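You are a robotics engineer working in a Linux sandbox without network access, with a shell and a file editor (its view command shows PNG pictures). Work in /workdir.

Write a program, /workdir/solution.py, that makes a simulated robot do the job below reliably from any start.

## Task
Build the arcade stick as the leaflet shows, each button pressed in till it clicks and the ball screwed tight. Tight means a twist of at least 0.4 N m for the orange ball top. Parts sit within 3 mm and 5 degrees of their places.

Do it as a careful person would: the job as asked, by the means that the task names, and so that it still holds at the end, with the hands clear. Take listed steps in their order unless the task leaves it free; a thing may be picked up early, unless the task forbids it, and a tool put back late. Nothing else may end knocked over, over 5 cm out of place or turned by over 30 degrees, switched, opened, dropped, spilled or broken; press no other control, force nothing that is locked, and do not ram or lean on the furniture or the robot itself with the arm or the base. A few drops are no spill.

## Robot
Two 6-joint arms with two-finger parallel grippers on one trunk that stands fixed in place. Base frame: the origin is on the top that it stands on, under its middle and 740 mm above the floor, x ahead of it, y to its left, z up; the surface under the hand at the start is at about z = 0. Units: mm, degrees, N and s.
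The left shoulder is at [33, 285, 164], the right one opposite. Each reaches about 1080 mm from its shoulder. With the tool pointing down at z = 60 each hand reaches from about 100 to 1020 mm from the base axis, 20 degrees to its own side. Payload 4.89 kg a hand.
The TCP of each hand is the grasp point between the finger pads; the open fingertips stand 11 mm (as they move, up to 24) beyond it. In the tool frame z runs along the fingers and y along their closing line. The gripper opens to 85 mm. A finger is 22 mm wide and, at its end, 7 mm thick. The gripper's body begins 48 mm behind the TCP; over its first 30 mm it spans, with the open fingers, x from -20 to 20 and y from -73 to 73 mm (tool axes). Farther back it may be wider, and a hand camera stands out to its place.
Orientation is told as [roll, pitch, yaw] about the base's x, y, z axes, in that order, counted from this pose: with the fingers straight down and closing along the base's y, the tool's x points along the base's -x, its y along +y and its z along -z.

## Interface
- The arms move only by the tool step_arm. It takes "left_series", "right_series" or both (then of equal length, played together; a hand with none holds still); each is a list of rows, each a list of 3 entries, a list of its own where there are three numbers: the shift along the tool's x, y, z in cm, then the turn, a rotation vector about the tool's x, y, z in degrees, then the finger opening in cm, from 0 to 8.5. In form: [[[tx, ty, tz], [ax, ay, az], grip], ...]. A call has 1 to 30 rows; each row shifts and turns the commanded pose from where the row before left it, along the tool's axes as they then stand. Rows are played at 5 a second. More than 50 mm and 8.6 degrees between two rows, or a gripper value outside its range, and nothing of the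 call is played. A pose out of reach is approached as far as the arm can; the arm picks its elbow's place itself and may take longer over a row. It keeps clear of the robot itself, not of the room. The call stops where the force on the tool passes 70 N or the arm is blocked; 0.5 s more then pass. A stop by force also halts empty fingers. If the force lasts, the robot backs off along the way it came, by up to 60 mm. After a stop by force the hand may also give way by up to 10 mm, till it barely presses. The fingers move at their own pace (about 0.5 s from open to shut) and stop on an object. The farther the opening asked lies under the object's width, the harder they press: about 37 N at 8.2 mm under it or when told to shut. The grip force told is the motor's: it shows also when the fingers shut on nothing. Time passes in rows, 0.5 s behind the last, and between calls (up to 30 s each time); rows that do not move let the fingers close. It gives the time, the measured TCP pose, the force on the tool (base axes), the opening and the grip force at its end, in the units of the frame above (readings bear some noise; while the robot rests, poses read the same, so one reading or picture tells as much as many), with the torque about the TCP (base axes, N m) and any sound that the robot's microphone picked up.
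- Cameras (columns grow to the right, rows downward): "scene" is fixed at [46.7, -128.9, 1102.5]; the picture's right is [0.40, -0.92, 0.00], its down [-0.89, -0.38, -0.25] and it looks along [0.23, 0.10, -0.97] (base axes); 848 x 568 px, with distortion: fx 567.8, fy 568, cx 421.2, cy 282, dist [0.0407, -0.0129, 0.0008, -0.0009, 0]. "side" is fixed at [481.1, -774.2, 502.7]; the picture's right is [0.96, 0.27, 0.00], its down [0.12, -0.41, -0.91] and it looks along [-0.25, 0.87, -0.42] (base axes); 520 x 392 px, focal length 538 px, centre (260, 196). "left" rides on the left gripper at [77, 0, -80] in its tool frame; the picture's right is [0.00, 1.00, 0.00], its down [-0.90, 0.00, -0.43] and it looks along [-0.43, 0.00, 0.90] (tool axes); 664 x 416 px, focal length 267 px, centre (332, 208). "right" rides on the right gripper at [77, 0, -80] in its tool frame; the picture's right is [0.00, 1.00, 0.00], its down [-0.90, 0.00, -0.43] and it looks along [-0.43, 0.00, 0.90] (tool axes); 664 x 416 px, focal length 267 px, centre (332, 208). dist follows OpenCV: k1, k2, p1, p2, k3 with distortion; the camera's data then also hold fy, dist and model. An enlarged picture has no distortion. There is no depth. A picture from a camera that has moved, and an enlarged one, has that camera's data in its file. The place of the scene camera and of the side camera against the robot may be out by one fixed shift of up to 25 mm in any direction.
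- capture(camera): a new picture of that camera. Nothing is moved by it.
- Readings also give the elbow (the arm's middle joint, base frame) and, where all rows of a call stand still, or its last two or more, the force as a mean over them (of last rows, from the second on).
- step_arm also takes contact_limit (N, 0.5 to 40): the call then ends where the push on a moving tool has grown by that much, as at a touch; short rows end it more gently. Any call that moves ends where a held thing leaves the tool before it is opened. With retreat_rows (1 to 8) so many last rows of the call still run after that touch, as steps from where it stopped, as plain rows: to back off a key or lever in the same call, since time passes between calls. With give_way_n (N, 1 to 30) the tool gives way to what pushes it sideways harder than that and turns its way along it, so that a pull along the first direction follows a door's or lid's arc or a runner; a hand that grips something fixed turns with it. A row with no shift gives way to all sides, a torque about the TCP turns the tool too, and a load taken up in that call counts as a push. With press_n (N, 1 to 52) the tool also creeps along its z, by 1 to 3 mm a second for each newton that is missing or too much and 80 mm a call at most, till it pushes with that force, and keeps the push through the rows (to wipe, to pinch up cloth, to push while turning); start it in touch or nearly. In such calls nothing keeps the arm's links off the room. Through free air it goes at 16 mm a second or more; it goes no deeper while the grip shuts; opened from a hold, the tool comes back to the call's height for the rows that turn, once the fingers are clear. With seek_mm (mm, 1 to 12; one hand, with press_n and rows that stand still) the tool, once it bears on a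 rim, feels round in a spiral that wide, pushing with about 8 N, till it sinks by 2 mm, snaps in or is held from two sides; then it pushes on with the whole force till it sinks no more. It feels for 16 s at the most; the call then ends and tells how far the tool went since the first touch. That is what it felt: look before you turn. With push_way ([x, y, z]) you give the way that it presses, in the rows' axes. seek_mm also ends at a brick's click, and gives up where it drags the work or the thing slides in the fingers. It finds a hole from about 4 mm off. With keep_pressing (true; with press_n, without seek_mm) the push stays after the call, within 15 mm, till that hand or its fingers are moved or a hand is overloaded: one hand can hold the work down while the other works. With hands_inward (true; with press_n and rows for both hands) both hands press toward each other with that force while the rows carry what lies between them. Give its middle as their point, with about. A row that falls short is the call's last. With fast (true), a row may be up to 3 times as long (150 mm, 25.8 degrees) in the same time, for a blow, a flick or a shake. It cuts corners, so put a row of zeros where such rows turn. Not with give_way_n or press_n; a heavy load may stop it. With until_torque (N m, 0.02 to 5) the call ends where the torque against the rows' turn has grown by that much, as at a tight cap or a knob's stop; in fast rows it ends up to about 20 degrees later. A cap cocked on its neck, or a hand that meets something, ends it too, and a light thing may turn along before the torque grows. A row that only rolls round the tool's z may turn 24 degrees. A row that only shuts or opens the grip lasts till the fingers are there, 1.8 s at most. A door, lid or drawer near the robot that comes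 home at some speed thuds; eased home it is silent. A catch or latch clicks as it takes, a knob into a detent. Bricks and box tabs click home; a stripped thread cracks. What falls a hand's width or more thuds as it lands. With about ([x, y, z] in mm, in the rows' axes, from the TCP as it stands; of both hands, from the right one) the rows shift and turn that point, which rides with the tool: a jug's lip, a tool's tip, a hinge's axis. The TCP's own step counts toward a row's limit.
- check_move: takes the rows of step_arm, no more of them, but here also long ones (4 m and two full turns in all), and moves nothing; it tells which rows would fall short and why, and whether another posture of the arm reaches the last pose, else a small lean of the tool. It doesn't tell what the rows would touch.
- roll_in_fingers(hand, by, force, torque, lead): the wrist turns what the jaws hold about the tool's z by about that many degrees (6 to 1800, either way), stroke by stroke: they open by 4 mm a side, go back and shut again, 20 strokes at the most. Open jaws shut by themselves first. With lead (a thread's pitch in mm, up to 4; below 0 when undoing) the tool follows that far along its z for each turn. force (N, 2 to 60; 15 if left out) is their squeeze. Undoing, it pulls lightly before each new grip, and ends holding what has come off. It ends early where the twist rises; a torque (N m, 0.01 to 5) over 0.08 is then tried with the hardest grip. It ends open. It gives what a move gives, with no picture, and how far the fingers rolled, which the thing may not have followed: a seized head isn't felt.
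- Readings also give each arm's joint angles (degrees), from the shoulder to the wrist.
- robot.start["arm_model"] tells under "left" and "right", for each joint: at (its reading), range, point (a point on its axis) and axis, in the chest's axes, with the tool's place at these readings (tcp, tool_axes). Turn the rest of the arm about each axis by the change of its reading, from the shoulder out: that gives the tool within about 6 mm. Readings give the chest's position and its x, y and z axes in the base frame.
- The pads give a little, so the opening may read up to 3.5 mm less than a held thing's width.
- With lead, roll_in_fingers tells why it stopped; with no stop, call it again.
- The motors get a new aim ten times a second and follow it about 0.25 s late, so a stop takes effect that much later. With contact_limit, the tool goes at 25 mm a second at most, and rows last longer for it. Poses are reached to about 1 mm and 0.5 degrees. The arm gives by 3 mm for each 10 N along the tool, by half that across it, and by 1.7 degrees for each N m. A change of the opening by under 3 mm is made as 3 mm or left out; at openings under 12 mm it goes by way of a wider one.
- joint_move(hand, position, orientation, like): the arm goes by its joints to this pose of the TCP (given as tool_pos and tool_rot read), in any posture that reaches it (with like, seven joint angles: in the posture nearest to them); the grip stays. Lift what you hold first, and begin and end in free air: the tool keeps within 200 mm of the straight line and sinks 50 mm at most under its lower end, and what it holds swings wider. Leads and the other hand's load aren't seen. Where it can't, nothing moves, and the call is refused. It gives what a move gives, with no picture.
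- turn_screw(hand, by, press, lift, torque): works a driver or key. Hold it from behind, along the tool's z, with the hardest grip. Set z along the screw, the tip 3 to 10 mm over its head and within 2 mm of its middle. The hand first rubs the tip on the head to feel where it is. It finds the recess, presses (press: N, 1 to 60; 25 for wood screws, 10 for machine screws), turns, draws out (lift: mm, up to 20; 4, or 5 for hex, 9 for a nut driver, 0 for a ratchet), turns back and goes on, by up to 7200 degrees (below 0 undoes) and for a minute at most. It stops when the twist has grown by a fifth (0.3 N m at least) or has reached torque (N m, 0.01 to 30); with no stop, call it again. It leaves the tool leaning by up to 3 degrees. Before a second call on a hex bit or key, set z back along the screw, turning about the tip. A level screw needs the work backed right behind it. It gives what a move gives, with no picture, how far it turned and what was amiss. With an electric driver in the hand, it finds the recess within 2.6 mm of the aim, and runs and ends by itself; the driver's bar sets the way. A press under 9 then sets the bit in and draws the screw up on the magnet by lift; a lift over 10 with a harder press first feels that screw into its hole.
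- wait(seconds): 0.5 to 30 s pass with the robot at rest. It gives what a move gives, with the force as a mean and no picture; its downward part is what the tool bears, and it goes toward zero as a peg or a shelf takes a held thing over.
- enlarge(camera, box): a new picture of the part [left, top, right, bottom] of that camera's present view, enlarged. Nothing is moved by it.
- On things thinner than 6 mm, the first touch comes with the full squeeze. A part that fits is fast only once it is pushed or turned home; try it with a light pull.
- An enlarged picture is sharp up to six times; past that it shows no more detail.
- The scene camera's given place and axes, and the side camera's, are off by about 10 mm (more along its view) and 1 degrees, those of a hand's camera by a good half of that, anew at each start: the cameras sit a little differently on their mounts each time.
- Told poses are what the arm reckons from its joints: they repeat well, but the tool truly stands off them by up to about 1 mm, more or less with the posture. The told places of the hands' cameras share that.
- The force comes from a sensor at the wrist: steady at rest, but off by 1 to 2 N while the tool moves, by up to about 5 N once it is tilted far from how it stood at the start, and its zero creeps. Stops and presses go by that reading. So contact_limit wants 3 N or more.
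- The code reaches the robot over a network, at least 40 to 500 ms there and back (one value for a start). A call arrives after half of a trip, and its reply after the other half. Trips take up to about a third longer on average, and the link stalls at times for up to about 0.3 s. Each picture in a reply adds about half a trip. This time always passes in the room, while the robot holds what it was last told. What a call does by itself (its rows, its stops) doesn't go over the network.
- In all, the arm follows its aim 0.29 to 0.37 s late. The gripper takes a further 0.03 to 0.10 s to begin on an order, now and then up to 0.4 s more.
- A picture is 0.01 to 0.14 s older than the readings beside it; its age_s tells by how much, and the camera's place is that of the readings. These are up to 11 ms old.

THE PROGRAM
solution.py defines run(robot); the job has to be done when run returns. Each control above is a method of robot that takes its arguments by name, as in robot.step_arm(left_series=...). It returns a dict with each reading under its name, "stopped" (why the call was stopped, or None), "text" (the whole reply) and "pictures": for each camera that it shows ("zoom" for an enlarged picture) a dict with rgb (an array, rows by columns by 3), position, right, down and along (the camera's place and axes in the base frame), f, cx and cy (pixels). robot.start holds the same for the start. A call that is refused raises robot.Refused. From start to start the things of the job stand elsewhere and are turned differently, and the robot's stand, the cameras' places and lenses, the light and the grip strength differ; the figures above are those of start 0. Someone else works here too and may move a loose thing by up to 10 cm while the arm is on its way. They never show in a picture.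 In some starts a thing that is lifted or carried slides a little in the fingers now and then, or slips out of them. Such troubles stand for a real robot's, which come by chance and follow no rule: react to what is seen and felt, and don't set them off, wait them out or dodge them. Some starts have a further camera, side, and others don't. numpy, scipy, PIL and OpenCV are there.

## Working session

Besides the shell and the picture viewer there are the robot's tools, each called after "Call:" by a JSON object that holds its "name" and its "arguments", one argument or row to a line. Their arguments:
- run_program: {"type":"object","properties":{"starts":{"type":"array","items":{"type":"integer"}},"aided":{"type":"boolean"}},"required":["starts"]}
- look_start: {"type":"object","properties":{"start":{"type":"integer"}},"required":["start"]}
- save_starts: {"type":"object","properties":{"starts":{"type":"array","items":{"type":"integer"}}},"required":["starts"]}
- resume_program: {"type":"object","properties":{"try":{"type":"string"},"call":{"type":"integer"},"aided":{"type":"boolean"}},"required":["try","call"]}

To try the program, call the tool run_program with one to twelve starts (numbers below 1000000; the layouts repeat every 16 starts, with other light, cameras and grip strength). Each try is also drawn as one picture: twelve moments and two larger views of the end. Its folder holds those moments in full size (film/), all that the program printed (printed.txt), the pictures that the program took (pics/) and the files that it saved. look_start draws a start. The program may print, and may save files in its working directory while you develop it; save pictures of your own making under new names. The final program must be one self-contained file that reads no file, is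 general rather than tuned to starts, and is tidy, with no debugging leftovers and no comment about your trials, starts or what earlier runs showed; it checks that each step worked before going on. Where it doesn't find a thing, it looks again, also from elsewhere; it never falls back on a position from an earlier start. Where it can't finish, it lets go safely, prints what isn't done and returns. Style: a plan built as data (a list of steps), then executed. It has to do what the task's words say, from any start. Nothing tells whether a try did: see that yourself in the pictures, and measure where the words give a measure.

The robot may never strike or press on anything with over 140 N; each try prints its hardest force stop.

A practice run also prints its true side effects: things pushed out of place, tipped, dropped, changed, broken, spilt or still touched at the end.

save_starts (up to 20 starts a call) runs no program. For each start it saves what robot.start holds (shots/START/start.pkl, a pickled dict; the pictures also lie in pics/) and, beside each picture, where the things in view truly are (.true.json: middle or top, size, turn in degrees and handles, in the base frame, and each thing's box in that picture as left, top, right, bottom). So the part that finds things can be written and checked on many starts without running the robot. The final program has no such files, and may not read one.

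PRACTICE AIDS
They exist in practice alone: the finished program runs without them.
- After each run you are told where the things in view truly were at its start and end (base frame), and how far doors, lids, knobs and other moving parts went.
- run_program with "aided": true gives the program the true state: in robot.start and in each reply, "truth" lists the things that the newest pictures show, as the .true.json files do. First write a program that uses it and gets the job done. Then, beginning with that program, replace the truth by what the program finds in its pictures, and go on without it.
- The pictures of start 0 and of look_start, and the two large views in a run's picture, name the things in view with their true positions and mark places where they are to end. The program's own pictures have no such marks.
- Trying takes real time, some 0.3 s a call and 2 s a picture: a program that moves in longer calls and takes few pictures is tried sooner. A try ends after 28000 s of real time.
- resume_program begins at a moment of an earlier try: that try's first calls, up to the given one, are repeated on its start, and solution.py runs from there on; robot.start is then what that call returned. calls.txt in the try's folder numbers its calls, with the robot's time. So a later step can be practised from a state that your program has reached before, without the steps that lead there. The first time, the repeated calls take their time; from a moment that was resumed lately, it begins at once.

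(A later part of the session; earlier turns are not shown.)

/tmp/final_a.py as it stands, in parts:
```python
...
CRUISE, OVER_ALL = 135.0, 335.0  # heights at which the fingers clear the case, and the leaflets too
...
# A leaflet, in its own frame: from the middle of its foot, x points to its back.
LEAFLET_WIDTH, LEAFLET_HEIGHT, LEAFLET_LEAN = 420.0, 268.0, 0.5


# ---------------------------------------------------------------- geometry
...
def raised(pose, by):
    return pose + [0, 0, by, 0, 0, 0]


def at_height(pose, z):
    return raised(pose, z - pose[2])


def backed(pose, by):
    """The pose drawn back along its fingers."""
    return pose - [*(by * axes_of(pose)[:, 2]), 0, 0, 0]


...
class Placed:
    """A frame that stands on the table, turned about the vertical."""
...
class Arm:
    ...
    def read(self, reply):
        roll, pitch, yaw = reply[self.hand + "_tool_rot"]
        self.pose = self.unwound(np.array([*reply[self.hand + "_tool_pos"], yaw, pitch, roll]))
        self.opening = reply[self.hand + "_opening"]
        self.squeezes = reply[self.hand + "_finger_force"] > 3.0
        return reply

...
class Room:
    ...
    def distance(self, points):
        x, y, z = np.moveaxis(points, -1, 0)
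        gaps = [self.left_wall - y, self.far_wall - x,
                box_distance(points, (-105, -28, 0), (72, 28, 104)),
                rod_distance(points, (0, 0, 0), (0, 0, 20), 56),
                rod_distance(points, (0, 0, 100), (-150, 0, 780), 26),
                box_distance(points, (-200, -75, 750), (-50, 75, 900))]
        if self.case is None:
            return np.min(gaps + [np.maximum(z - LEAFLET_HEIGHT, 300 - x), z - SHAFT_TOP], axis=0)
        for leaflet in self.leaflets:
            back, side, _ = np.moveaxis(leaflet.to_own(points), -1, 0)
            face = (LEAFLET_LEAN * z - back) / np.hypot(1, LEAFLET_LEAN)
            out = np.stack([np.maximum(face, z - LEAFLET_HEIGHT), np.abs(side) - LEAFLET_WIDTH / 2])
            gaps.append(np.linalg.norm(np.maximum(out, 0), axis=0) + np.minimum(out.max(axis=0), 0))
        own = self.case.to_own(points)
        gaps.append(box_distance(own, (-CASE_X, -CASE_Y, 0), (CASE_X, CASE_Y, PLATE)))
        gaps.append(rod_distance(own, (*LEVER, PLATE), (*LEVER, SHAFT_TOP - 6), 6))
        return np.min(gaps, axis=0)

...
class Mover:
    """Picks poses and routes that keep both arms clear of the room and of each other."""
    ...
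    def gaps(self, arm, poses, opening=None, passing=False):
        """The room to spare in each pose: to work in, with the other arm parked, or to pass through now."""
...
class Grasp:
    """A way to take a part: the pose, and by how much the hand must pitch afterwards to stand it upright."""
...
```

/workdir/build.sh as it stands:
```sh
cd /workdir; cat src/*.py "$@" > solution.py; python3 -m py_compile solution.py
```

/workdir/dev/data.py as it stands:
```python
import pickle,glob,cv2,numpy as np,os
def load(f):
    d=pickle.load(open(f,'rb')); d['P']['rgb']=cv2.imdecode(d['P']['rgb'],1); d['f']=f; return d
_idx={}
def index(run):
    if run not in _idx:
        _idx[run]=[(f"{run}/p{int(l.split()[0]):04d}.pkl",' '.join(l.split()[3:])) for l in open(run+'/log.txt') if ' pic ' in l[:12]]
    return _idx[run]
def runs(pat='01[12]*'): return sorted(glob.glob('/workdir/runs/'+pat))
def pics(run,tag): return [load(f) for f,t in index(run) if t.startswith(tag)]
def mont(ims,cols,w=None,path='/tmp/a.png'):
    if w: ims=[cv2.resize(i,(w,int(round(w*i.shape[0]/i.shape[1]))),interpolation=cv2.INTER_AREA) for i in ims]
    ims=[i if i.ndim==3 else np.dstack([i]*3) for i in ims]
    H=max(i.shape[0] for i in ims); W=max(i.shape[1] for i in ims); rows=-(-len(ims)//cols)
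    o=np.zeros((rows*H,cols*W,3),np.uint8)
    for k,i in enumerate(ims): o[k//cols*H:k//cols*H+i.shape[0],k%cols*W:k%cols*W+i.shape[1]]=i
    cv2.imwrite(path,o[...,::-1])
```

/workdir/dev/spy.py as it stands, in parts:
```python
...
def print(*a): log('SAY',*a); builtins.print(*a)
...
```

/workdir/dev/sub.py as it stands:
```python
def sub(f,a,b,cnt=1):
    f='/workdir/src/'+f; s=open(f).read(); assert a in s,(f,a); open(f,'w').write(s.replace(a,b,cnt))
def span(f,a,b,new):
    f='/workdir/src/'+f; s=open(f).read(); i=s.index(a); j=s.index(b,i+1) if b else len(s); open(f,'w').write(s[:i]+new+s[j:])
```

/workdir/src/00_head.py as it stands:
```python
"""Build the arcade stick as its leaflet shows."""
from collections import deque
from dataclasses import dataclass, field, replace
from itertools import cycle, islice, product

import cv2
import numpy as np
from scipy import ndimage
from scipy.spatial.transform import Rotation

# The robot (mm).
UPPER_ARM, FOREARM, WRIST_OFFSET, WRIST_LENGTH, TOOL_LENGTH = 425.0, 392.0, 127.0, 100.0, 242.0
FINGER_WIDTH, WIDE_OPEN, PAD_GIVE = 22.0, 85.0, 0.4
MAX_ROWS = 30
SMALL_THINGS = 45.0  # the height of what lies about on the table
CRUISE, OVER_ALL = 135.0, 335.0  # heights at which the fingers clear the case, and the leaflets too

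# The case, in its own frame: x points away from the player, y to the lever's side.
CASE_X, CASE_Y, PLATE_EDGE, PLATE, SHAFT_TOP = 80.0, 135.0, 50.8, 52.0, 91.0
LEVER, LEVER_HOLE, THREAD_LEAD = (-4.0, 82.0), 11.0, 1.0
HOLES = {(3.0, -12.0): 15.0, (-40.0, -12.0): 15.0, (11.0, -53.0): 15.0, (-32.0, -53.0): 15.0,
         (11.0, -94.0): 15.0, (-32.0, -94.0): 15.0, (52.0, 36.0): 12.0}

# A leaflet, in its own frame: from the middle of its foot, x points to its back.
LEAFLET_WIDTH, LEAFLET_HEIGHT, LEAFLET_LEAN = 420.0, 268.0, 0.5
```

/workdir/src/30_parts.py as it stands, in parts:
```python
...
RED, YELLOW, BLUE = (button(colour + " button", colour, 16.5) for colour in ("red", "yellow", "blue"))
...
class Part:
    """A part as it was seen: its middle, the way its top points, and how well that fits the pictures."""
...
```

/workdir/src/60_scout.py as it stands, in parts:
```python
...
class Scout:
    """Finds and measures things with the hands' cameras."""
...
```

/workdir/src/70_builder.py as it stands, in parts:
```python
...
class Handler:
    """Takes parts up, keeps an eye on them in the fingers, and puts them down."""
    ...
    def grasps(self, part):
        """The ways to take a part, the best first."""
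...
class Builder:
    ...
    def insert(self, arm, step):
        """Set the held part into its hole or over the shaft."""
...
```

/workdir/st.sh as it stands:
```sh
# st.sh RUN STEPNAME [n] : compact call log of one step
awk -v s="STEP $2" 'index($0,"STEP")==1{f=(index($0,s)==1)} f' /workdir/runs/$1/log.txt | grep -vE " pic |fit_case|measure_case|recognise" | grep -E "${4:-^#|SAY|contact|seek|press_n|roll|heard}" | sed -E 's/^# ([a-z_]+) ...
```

```bash
cd /workdir && awk '$1>=180 && $1<=212 || /^#|STEP|SAY/' runs/044_start202/log.txt | awk '/^ +180 /{f=1} /^ +212 /{exit} f' | grep -v "fit_case\|recognise" | sed -E 's/^# ([a-z_]+) .*-> (None )?/\1 /; s/ Tz [-0-9.]+//; s/, /,/g' | cut -c1-170; sed -n '/^def spot_leaflets/,/^$/p' src/25_case.py; grep -n "def spot_leaflets" -A32 src/25_case.py | tail -20; cat dev/spy.py | head -70
```

```text
  180 l step 2 t 262.2 [309.4,-67.2,164.8] [-0.1,-0.1,0.7] F [0.6,-0.2,-0.7] op 0.0 27.4
  182 l step 3 t 264.4 [280.5,-68.3,164.3] [0.0,-0.1,0.2] F [1.1,0.6,0.0] op 0.0 27.6
  183 l step 1 t 266.1 [280.7,-68.3,164.2] [0.0,0.0,0.2] F [1.4,0.5,0.1] op 84.8 0.0
  184 pic l at_seatW yellow button
  185 pic l at_seatZ yellow button
  187 l step 12 t 271.0 [302.0,-95.8,163.4] [0.1,0.2,74.8] F [0.9,0.1,-0.3] op 84.8 0.0
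  188 pic l at_seatW yellow button
  189 pic l at_seatZ yellow button
measure_case 
at_seat <yellow button [ 11.1 -53.4  45.4] ax[  0   0 100] fit1.00> 
build 
STEP yellow button(-32.0,-53.0,45.0)
  191 l step 11 t 275.9 [538.1,-251.4,137.3] [0.1,-0.3,75.3] F [1.0,0.0,-0.4] op 84.8 0.1
  192 pic l inspectW yellow button
  193 pic l inspectZ yellow button
  195 l step 13 t 281.0 [484.1,-222.9,196.5] [-0.3,-0.3,-0.3] F [0.9,-0.5,0.1] op 84.8 0.1
  196 pic l inspectW yellow button
  197 pic l inspectZ yellow button
inspect <yellow button [ 542.8 -226.9   14.9] ax[  0   0 100] fit0.99> 
  199 l step 23 t 288.7 [120.1,117.6,692.1] [0.1,0.3,-9.8] F [0.9,-0.6,-0.2] op 84.8 0.1
  200 r step 1 t 290.1 [118.4,-121.5,690.0] [0.0,-0.3,10.0] F [0.9,-0.3,-0.2] op 47.2 0.1
  202 r step 22 t 295.8 [543.7,-225.8,136.3] [0.0,0.1,29.9] F [0.3,-0.4,-0.4] op 47.2 0.0
  203 r step 2 contact_limit=8 t 299.4 [542.8,-227.0,70.2] [-0.1,-0.4,29.9] F [1.1,-0.2,-0.4] op 47.2 0.0
approach <right yaw30 p0 turn0> 
  204 pic r pickZ yellow button
  205 r step 1 t 301.2 [544.6,-226.8,59.4] [0.2,0.1,30.4] F [1.1,0.0,0.0] op 47.2 0.1
  206 r step 4 contact_limit=5 t 303.2 [544.7,-226.9,35.1] [0.1,0.0,29.9] F [0.6,-0.7,-0.3] op 47.2 0.0
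  207 r step 1 t 304.5 [544.7,-226.8,35.4] [-0.3,0.3,29.9] F [0.8,-0.5,0.7] op 32.8 23.6
  208 r step 4 t 306.3 [544.6,-227.9,155.1] [-0.3,0.3,29.9] F [0.6,-0.2,-1.0] op 32.8 24.0
pick <right yaw30 p0 turn0> <yellow button [-0.   0.  20.5] ax[   1   -1 -100] fit0.98>
  210 r step 12 t 310.0 [266.5,-66.7,154.4] [0.1,0.1,0.6] F [0.1,0.0,-0.3] op 32.8 23.2
  211 pic r check_holdZ yellow button
check_hold <yellow button [-0.1 -0.3 20.8] ax[   1   -1 -100] fit1.00>
def spot_leaflets(views, far_wall):
    """Where leaflets stand: by the long straight foot where paper meets the table."""
    def pattern(x, y):
        side = np.abs(y) - LEAFLET_WIDTH / 2
        front, back = share((side < 0) & (x < 0) & (x > -12)), share((side < 0) & (x > 0) & (x < 12))
        ends = share((side > 0) & (side < 30) & (np.abs(x) < 9))
        return [0.5 * front - back + 0.15 * ends, 0.5 * back - front - 0.15 * ends]

73-        best = np.unravel_index(score.argmax(), score.shape)
74-        leaflets.append(Placed(*GRID[best], yaw[best]))
75-        score[np.abs(GRID[..., 1] - GRID[best][1]) < 0.9 * LEAFLET_WIDTH] = 0
76-    return leaflets
77-
78-
79-def case_edges(case, view):
80-    """Points on the plate's outline, with their normals in the picture; a thin strip of wall would blur an edge."""
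81-    eye, half = case.to_own(view.stance()[0]), (CASE_X, CASE_Y)
82-    points, ways = [np.zeros((0, 3))], [np.zeros((0, 3))]
83-    for axis, sign in product((0, 1), (1, -1)):
84-        if not -3 < sign * eye[axis] - half[axis] < 25:
85-            way = np.cross(UP, sign * np.eye(3)[axis])
86-            run = np.arange(4 - half[1 - axis], half[1 - axis] - 3, 3)[:, None]
87-            points.append(sign * half[axis] * np.eye(3)[axis] + PLATE_EDGE * UP + run * way)
88-            ways.append(np.tile(way, (len(run), 1)))
89-    points, ways = np.vstack(points), np.vstack(ways)
90-    run = unit(view.project(case.to_room(points + ways)) - view.project(case.to_room(points)))
91-    return points, run[:, ::-1] * (-1, 1)
92-


# ======================= dev harness
import builtins, json, pickle, time, traceback, functools
np.set_printoptions(precision=1,suppress=True,linewidth=200)
def log(*a):
    with open('log.txt','a') as f: builtins.print(*a,file=f)
def print(*a): log('SAY',*a); builtins.print(*a)
STACK=[]
class Spy:
    def __init__(s,r):
        s.r=r; s.start=r.start; s.Refused=r.Refused; s.n=0; s.last=dict(r.start); s.seen=r.start.get('truth')
    def __getattr__(s,name):
        def f(**kw):
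            r=getattr(s.r,name)(**kw); s.n+=1
            if r.get('truth'): s.seen=r['truth']
            h='left' if ('left_series' in kw or kw.get('hand')=='left' or kw.get('camera')=='left') else 'right'
            if r.get('time_s') is not None:
                s.last=r
                extra=[l[:300] for l in r['text'].split('\n') if not l.startswith(('left_','right_','chest','time_s','stops so far','head','left joints','right joints'))]
                extra=['LIMIT' if 'changed by as much' in l else l for l in extra]
                ser=kw.get(h+'_series')
                log(' ',s.n,h[0],name[:4],len(ser) if ser else '',*[f'{k}={v}' for k,v in kw.items() if 'series' not in k and k!='hand'],'t',r['time_s'],r[h+'_tool_pos'],r[h+'_tool_rot'],'F',r[h+'_wrist_force'],'Tz',r[h+'_wrist_torque'][2],'op',r[h+'_opening'],r[h+'_finger_force'],*extra)
            elif name=='check_move' and 'fall short' in r['text']: log(' ',s.n,r['text'][:260])
            elif r.get('pictures'):
                P=dict(list(r['pictures'].values())[0]); P['rgb']=cv2.imencode('.png',P['rgb'])[1]; tag=(STACK[-1] if STACK else '')+('Z' if name=='enlarge' else 'W')+' '+CUR[0]
                cam=[a.camera for a in B[0].mover.arms if a.hand==h][0]
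                pickle.dump(dict(P=P,tag=tag,hand=h,kw=kw,truth=r.get('truth'),pos=s.last[h+'_tool_pos'],rot=s.last[h+'_tool_rot'],opening=s.last[h+'_opening'],cam=dict(vars(cam))),open(f'p{s.n:04d}.pkl','wb'))
                log(' ',s.n,'pic',h[0],tag)
            return r
        return f
CUR=['']; B=[None]
def show(x):
    if isinstance(x,Part): return f'<{x.kind.name} {x.middle} ax{np.round(x.axis*100).astype(int)} fit{x.fit:.2f}>'
    if isinstance(x,Kind): return x.name
    if isinstance(x,Step): return f'{x.kind.name}{x.seat}'
    if isinstance(x,Arm): return x.hand
    if isinstance(x,Grasp): return f'<{x.arm.hand} yaw{x.yaw:.0f} p{x.pitch} turn{x.turn:.0f}>'
    if isinstance(x,Placed): return f'<{x.x:.1f} {x.y:.1f} {x.yaw:.2f}>'
    if isinstance(x,float): return f'{x:.2f}'
    if isinstance(x,(list,tuple)): return ' '.join(show(y) for y in x if not isinstance(y,(View,Camera)))
    return str(x)
def traced(f,name,method,extra=None):
    def g(*a,**k):
        if method: STACK.append(name)
        if name=='build': CUR[0]=a[1].kind.name; log('STEP',show(a[1]))
        try: r=f(*a,**k)
        finally:
            if method: STACK.pop()
        log('#',name,show(a[1:]) if method else '','->',show(r),show(extra(*a)) if extra else ''); return r
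    return g
for c,ns in ((Scout,'survey learn_room calibrate refind_case measure_case measure_hole inspect find_flat at_seat'),(Handler,'approach pick check_hold put_down'),(Builder,'build insert press screw')):
    for n in ns.split():
        ex={'check_hold':lambda s,a:a.held,'pick':lambda s,p:s.mover.active.held,'calibrate':lambda s,a:a.camera.mount,'learn_room':lambda s:[s.room.leaflets,s.room.far_wall,s.room.left_wall]}.get(n)
        setattr(c,n,traced(getattr(c,n),n,True,ex))
fit_hole=traced(fit_hole,"fit_hole",False); fit_case=traced(fit_case,'fit_case',False); recognise=traced(recognise,'recognise',False)
_init=Builder.__init__
def _i(s,r): B[0]=s; _init(s,r)
Builder.__init__=_i
_run=run
def run(robot):
    try: _run(Spy(robot))
    except Exception: log(traceback.format_exc()); builtins.print('EXC')
```

```bash
cd /workdir && grep "learn_room" runs/044_start202/log.txt | cut -c1-200; cat /tmp/t16.py | head -30; python3 - <<'E'
import pickle
d=pickle.load(open('/workdir/runs/044_start202/p0197.pkl','rb'))
print([t for t in d['truth'] if 'leaflet' in t['name']])
d=pickle.load(open('/workdir/runs/044_start202/p0204.pkl','rb'))
print([t for t in d['truth'] if 'leaflet' in t['name']])
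E
```

```text
# learn_room  -> None <426.0 51.0 0.00> <510.0 -606.0 0.00> 735.00 540.00
import sys; sys.path.insert(0,'/workdir/dev')
from off import *
exec(open('/workdir/src/60_scout.py').read())
class R: pass
def fake_move(s,*poses,**k): s.pose=np.array(poses[-1],float); return {'stopped':None}
Arm.move=fake_move; Arm.can_reach=lambda s,p:True
for f in sorted(glob.glob('/workdir/shots/*/start.pkl'),key=lambda f:int(f.split('/')[-2])%16):
    n=f.split('/')[-2]; r=R(); r.start=pickle.load(open(f,'rb')); m=Mover(r)
    g0=[int(m.gaps(a,a.pose,passing=True)[0]) for a in m.arms]
    for a in m.arms: m.rise(a,OVER_ALL)
    z=[int(a.pose[2]) for a in m.arms]; g=[int(m.gaps(a,a.pose,passing=True)[0]) for a in m.arms]
    a=m.arms[0]; lp=m.arms[1].pose.round()
    try:
        m.take_turn(a); ok=sum(m.try_go(a,a.unwound(pose_with(s[:3],a.camera.place,*s[3:]))) for s in SURVEYS[0][1])
    except Trouble as t: ok='FAIL'
    if ok!=4 or min(z)<330 or min(g)<-3: print(n,int(n)%16,m.arms[1].base[:2].round(),lp[:4],g0,z,g,ok)
[{'name': 'arcade stick leaflet', 'centre': [522.0, 43.0, 133.0], 'size': [420.0, 193.0, 265.0], 'yaw': -89.0, 'tilt': 0, 'foot_top_z': [0.0, 265.0]}]
[{'name': 'arcade stick leaflet', 'centre': [523.0, 47.0, 133.0], 'size': [420.0, 193.0, 265.0], 'yaw': -89.0, 'tilt': 0, 'foot_top_z': [0.0, 265.0]}]
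```

```bash
cd /workdir && sed -n 52,77p src/25_case.py; cat > /tmp/le.py <<'E'
import glob,re,json,pickle,os
T={}
for f in glob.glob('/workdir/shots/*/pics/*scene*.true.json')+glob.glob('/workdir/shots/*/*scene*.true.json'):
    n=int(f.split('/')[3]); j=json.load(open(f)); j=j if isinstance(j,list) else j.get('things',j)
    for t in j:
        if 'stick leaflet' in t['name']: T.setdefault(n%16,[]).append((n,t['centre'][:2],t['yaw']))
for k in sorted(T): 
    est=[]
    for r in sorted(glob.glob('/workdir/runs/0[34]*')):
        n=int(r.split('start')[1])
        if n%16==k and os.path.exists(r+'/log.txt'):
            for l in open(r+'/log.txt'):
                if l.startswith('# learn_room'):
                    m=[tuple(map(float,x.split())) for x in re.findall(r'<([^>]*)>',l)]
                    c=T[k][0][1]
                    if m:
                        b=min(m,key=lambda m:abs(m[1]-c[1])); est.append(round(b[1]-c[1]))
    print(k,T[k][0],est)
E
python3 /tmp/le.py
```

```text
def spot_table_ends(views):
    """How far the table's wood runs ahead and to the left; walls may stand there."""
    wood = ndimage.binary_opening(from_above(views, "wood", 0.0)[0] > 0.5, np.ones((7, 7)))
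    patches, _ = ndimage.label(wood)
    table = patches == np.bincount(patches[wood], minlength=1).argmax()
    return GRID[table].max(axis=0)


def spot_leaflets(views, far_wall):
    """Where leaflets stand: by the long straight foot where paper meets the table."""
    def pattern(x, y):
        side = np.abs(y) - LEAFLET_WIDTH / 2
        front, back = share((side < 0) & (x < 0) & (x > -12)), share((side < 0) & (x > 0) & (x < 12))
        ends = share((side > 0) & (side < 30) & (np.abs(x) < 9))
        return [0.5 * front - back + 0.15 * ends, 0.5 * back - front - 0.15 * ends]

    layers = [from_above(views, colour, 0.0)[0] for colour in ("wood", "white")]
    score, yaw = matches(layers, pattern, 250, np.arange(-30, 31, 1.5))
    score[GRID[..., 0] > far_wall - 40] = 0
    leaflets = []
    while score.max() > 0.3:
        best = np.unravel_index(score.argmax(), score.shape)
        leaflets.append(Placed(*GRID[best], yaw[best]))
        score[np.abs(GRID[..., 1] - GRID[best][1]) < 0.9 * LEAFLET_WIDTH] = 0
    return leaflets

0 (0, [592.0, 26.0], -84.0) [-8, -8, -8, -20, -20, -11, -8]
1 (1009, [591.0, -57.0], -87.0) [-3, -12, -12, -6, -3]
2 (2, [583.0, 111.0], -93.0) [3, 6, 6, 9]
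3 (3, [579.0, 44.0], -91.0) [-2, -2, -2, 1, 1, -2, 1]
4 (308, [605.0, -88.0], -88.0) [-5, -5, -5, -5]
5 (5, [593.0, 72.0], -90.0) [0, 0, 0]
6 (6, [563.0, -23.0], -89.0) [-1, -1, 2]
7 (7, [599.0, -45.0], -94.0) [12, 6, 15]
8 (8, [606.0, -50.0], -89.0) [-1, -4, -7]
9 (9, [576.0, -8.0], -90.0) [-1, -1, -1, -1, 2, -4]
10 (42, [522.0, 43.0], -89.0) [5, 2, 2, 2, 8]
11 (11, [602.0, 16.0], -92.0) [8, 2, -1]
12 (300, [595.0, 5.0], -88.0) [-8, -2, -5, -5]
13 (301, [570.0, 17.0], -90.0) [1, 1, 1, 1, 1, -2, 1]
14 (14, [611.0, -41.0], -93.0) [5, 8, 8, 2, 8, 8]
15 (79, [593.0, 97.0], -89.0) [-1, 2, -1]
```

```bash
cd /workdir && cat > /tmp/gl.py <<'E'
import sys; sys.path.insert(0,'/workdir/dev')
from off import *
exec(open('/workdir/src/60_scout.py').read()); exec(open('/workdir/src/70_builder.py').read())
class R: pass
r=R(); r.start=pickle.load(open('/workdir/shots/42/start.pkl','rb')); m=Mover(r); sc=Scout(m); h=Handler(m,sc)
m.room.case=Placed(300,-15,0); m.room.far_wall,m.room.left_wall=735,540
for a in m.arms: a.pose=a.park.copy()
part=Part(YELLOW,np.array([544,-227,15.]))
def gap(g):
    pose,_=g.pose(part,0); start=backed(pose,35)
    return m.gaps(g.arm,[pose,start,raised(start,40),raised(pose,40),at_height(pose,CRUISE+20)],47).min()
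true=[Placed(425.5,41.3,1),Placed(507.5,-610,0)]
for est in (51,41,31):
  for W in (420,440,444):
    LEAFLET_WIDTH=W; m.room.leaflets=[Placed(426,est,0),Placed(510,-606,0)]
    G=h.grasps(part); out=[]
    for g in G[:3]:
        LEAFLET_WIDTH=W; m.room.leaflets=[Placed(426,est,0),Placed(510,-606,0)]; a=gap(g)
        LEAFLET_WIDTH=420; m.room.leaflets=true; out.append(f'{g.arm.hand[0]} y{g.yaw} p{g.pitch} gap {a:.0f} true {gap(g):.0f}')
    print(est,W,len(G),out)
E
python3 /tmp/gl.py
```

```text
51 420 52 ['r y45 p-20 gap 27 true 21', 'r y60 p-20 gap 27 true 27', 'r y75 p-20 gap 27 true 27']
51 440 52 ['r y45 p-20 gap 27 true 21', 'r y60 p-20 gap 27 true 27', 'r y75 p-20 gap 27 true 27']
51 444 52 ['r y45 p-20 gap 27 true 21', 'r y60 p-20 gap 27 true 27', 'r y75 p-20 gap 27 true 27']
41 420 28 ['r y60 p-20 gap 27 true 27', 'r y75 p-20 gap 27 true 27', 'r y120 p-20 gap 27 true 27']
41 440 28 ['r y60 p-20 gap 27 true 27', 'r y75 p-20 gap 27 true 27', 'r y120 p-20 gap 27 true 27']
41 444 28 ['r y60 p-20 gap 27 true 27', 'r y75 p-20 gap 27 true 27', 'r y120 p-20 gap 27 true 27']
31 420 22 ['r y75 p-20 gap 27 true 27', 'r y60 p-20 gap 23 true 27', 'r y90 p-20 gap 23 true 26']
31 440 22 ['r y75 p-20 gap 27 true 27', 'r y60 p-20 gap 23 true 27', 'r y90 p-20 gap 23 true 26']
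31 444 22 ['r y75 p-20 gap 27 true 27', 'r y60 p-20 gap 23 true 27', 'r y90 p-20 gap 23 true 26']
```

```bash
cd /workdir && python3 - <<'E'
s=open('/tmp/gl.py').read()
s=s.replace('from off import *','from off import *\nimport off').replace('LEAFLET_WIDTH=','off.LEAFLET_WIDTH=')
s=s.replace("for g in G[:3]:","for g in G[:2]+[g for g in G if g.pitch==0][:3]+[Grasp(m.arms[0],30,0,0)]:")
s=s.replace("out.append(f'{g.arm.hand[0]} y{g.yaw} p{g.pitch} gap {a:.0f} true {gap(g):.0f}')","out.append(f'{g.arm.hand[0]}{g.yaw}p{g.pitch}:{a:.0f}/{gap(g):.0f}')").replace('(420,440,444)','(420,440)')
open('/tmp/gl.py','w').write(s)
E
python3 /tmp/gl.py; grep -E "^ +(198|201) " runs/044_start202/log.txt | cut -c1-200; grep -E "^ +(19[5-9]|20[0-4]) " runs/044_start202/calls.txt; grep -E "^(19[5-9]|20[0-4]) " runs/044_start202/calls.txt
```

```text
51 420 52 ['r45p-20:27/21', 'r60p-20:27/27', 'r30p0:-2/-8', 'r-30p0:-2/-8', 'r45p0:-2/-8', 'r30p0:-2/-8']
51 440 27 ['r60p-20:27/27', 'r75p-20:27/27', 'r30p0:-11/-8']
41 420 28 ['r60p-20:27/27', 'r75p-20:27/27', 'r30p0:-11/-8']
41 440 21 ['r75p-20:27/27', 'r60p-20:23/27', 'r30p0:-21/-8']
31 420 22 ['r75p-20:27/27', 'r60p-20:23/27', 'r30p0:-21/-8']
31 440 14 ['r75p-20:18/27', 'r90p-20:15/26', 'r30p0:-30/-8']
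195 281.0 s step_arm
196 281.3 s capture
197 281.9 s enlarge
198 283.1 s check_move
199 288.7 s step_arm
200 290.1 s step_arm
201 290.4 s check_move
202 295.8 s step_arm
203 299.4 s step_arm
204 299.9 s enlarge
```

```bash
cd /workdir && python3 - <<'E'
exec(open('dev/sub.py').read())
sub('00_head.py','LEAFLET_WIDTH, LEAFLET_HEIGHT, LEAFLET_LEAN = 420.0, 268.0, 0.5\n','LEAFLET_WIDTH, LEAFLET_HEIGHT, LEAFLET_LEAN = 420.0, 268.0, 0.5\nLEAFLET_DOUBT = 10.0  # how far its ends may be from where they are seen\n')
sub('45_room.py','np.abs(side) - LEAFLET_WIDTH / 2])','np.abs(side) - LEAFLET_WIDTH / 2 - LEAFLET_DOUBT])')
E
./build.sh && awk 'length>120' solution.py | wc -l; diff /tmp/final_a.py solution.py; cp solution.py /tmp/final_b.py; md5sum solution.py; python3 /tmp/t16.py
```

```text
0
25a26
> LEAFLET_DOUBT = 10.0  # how far its ends may be from where they are seen
890c891
<             out = np.stack([np.maximum(face, z - LEAFLET_HEIGHT), np.abs(side) - LEAFLET_WIDTH / 2])
---
>             out = np.stack([np.maximum(face, z - LEAFLET_HEIGHT), np.abs(side) - LEAFLET_WIDTH / 2 - LEAFLET_DOUBT])
919baa765f0e11d042d87f5fe3a631f3  solution.py
```

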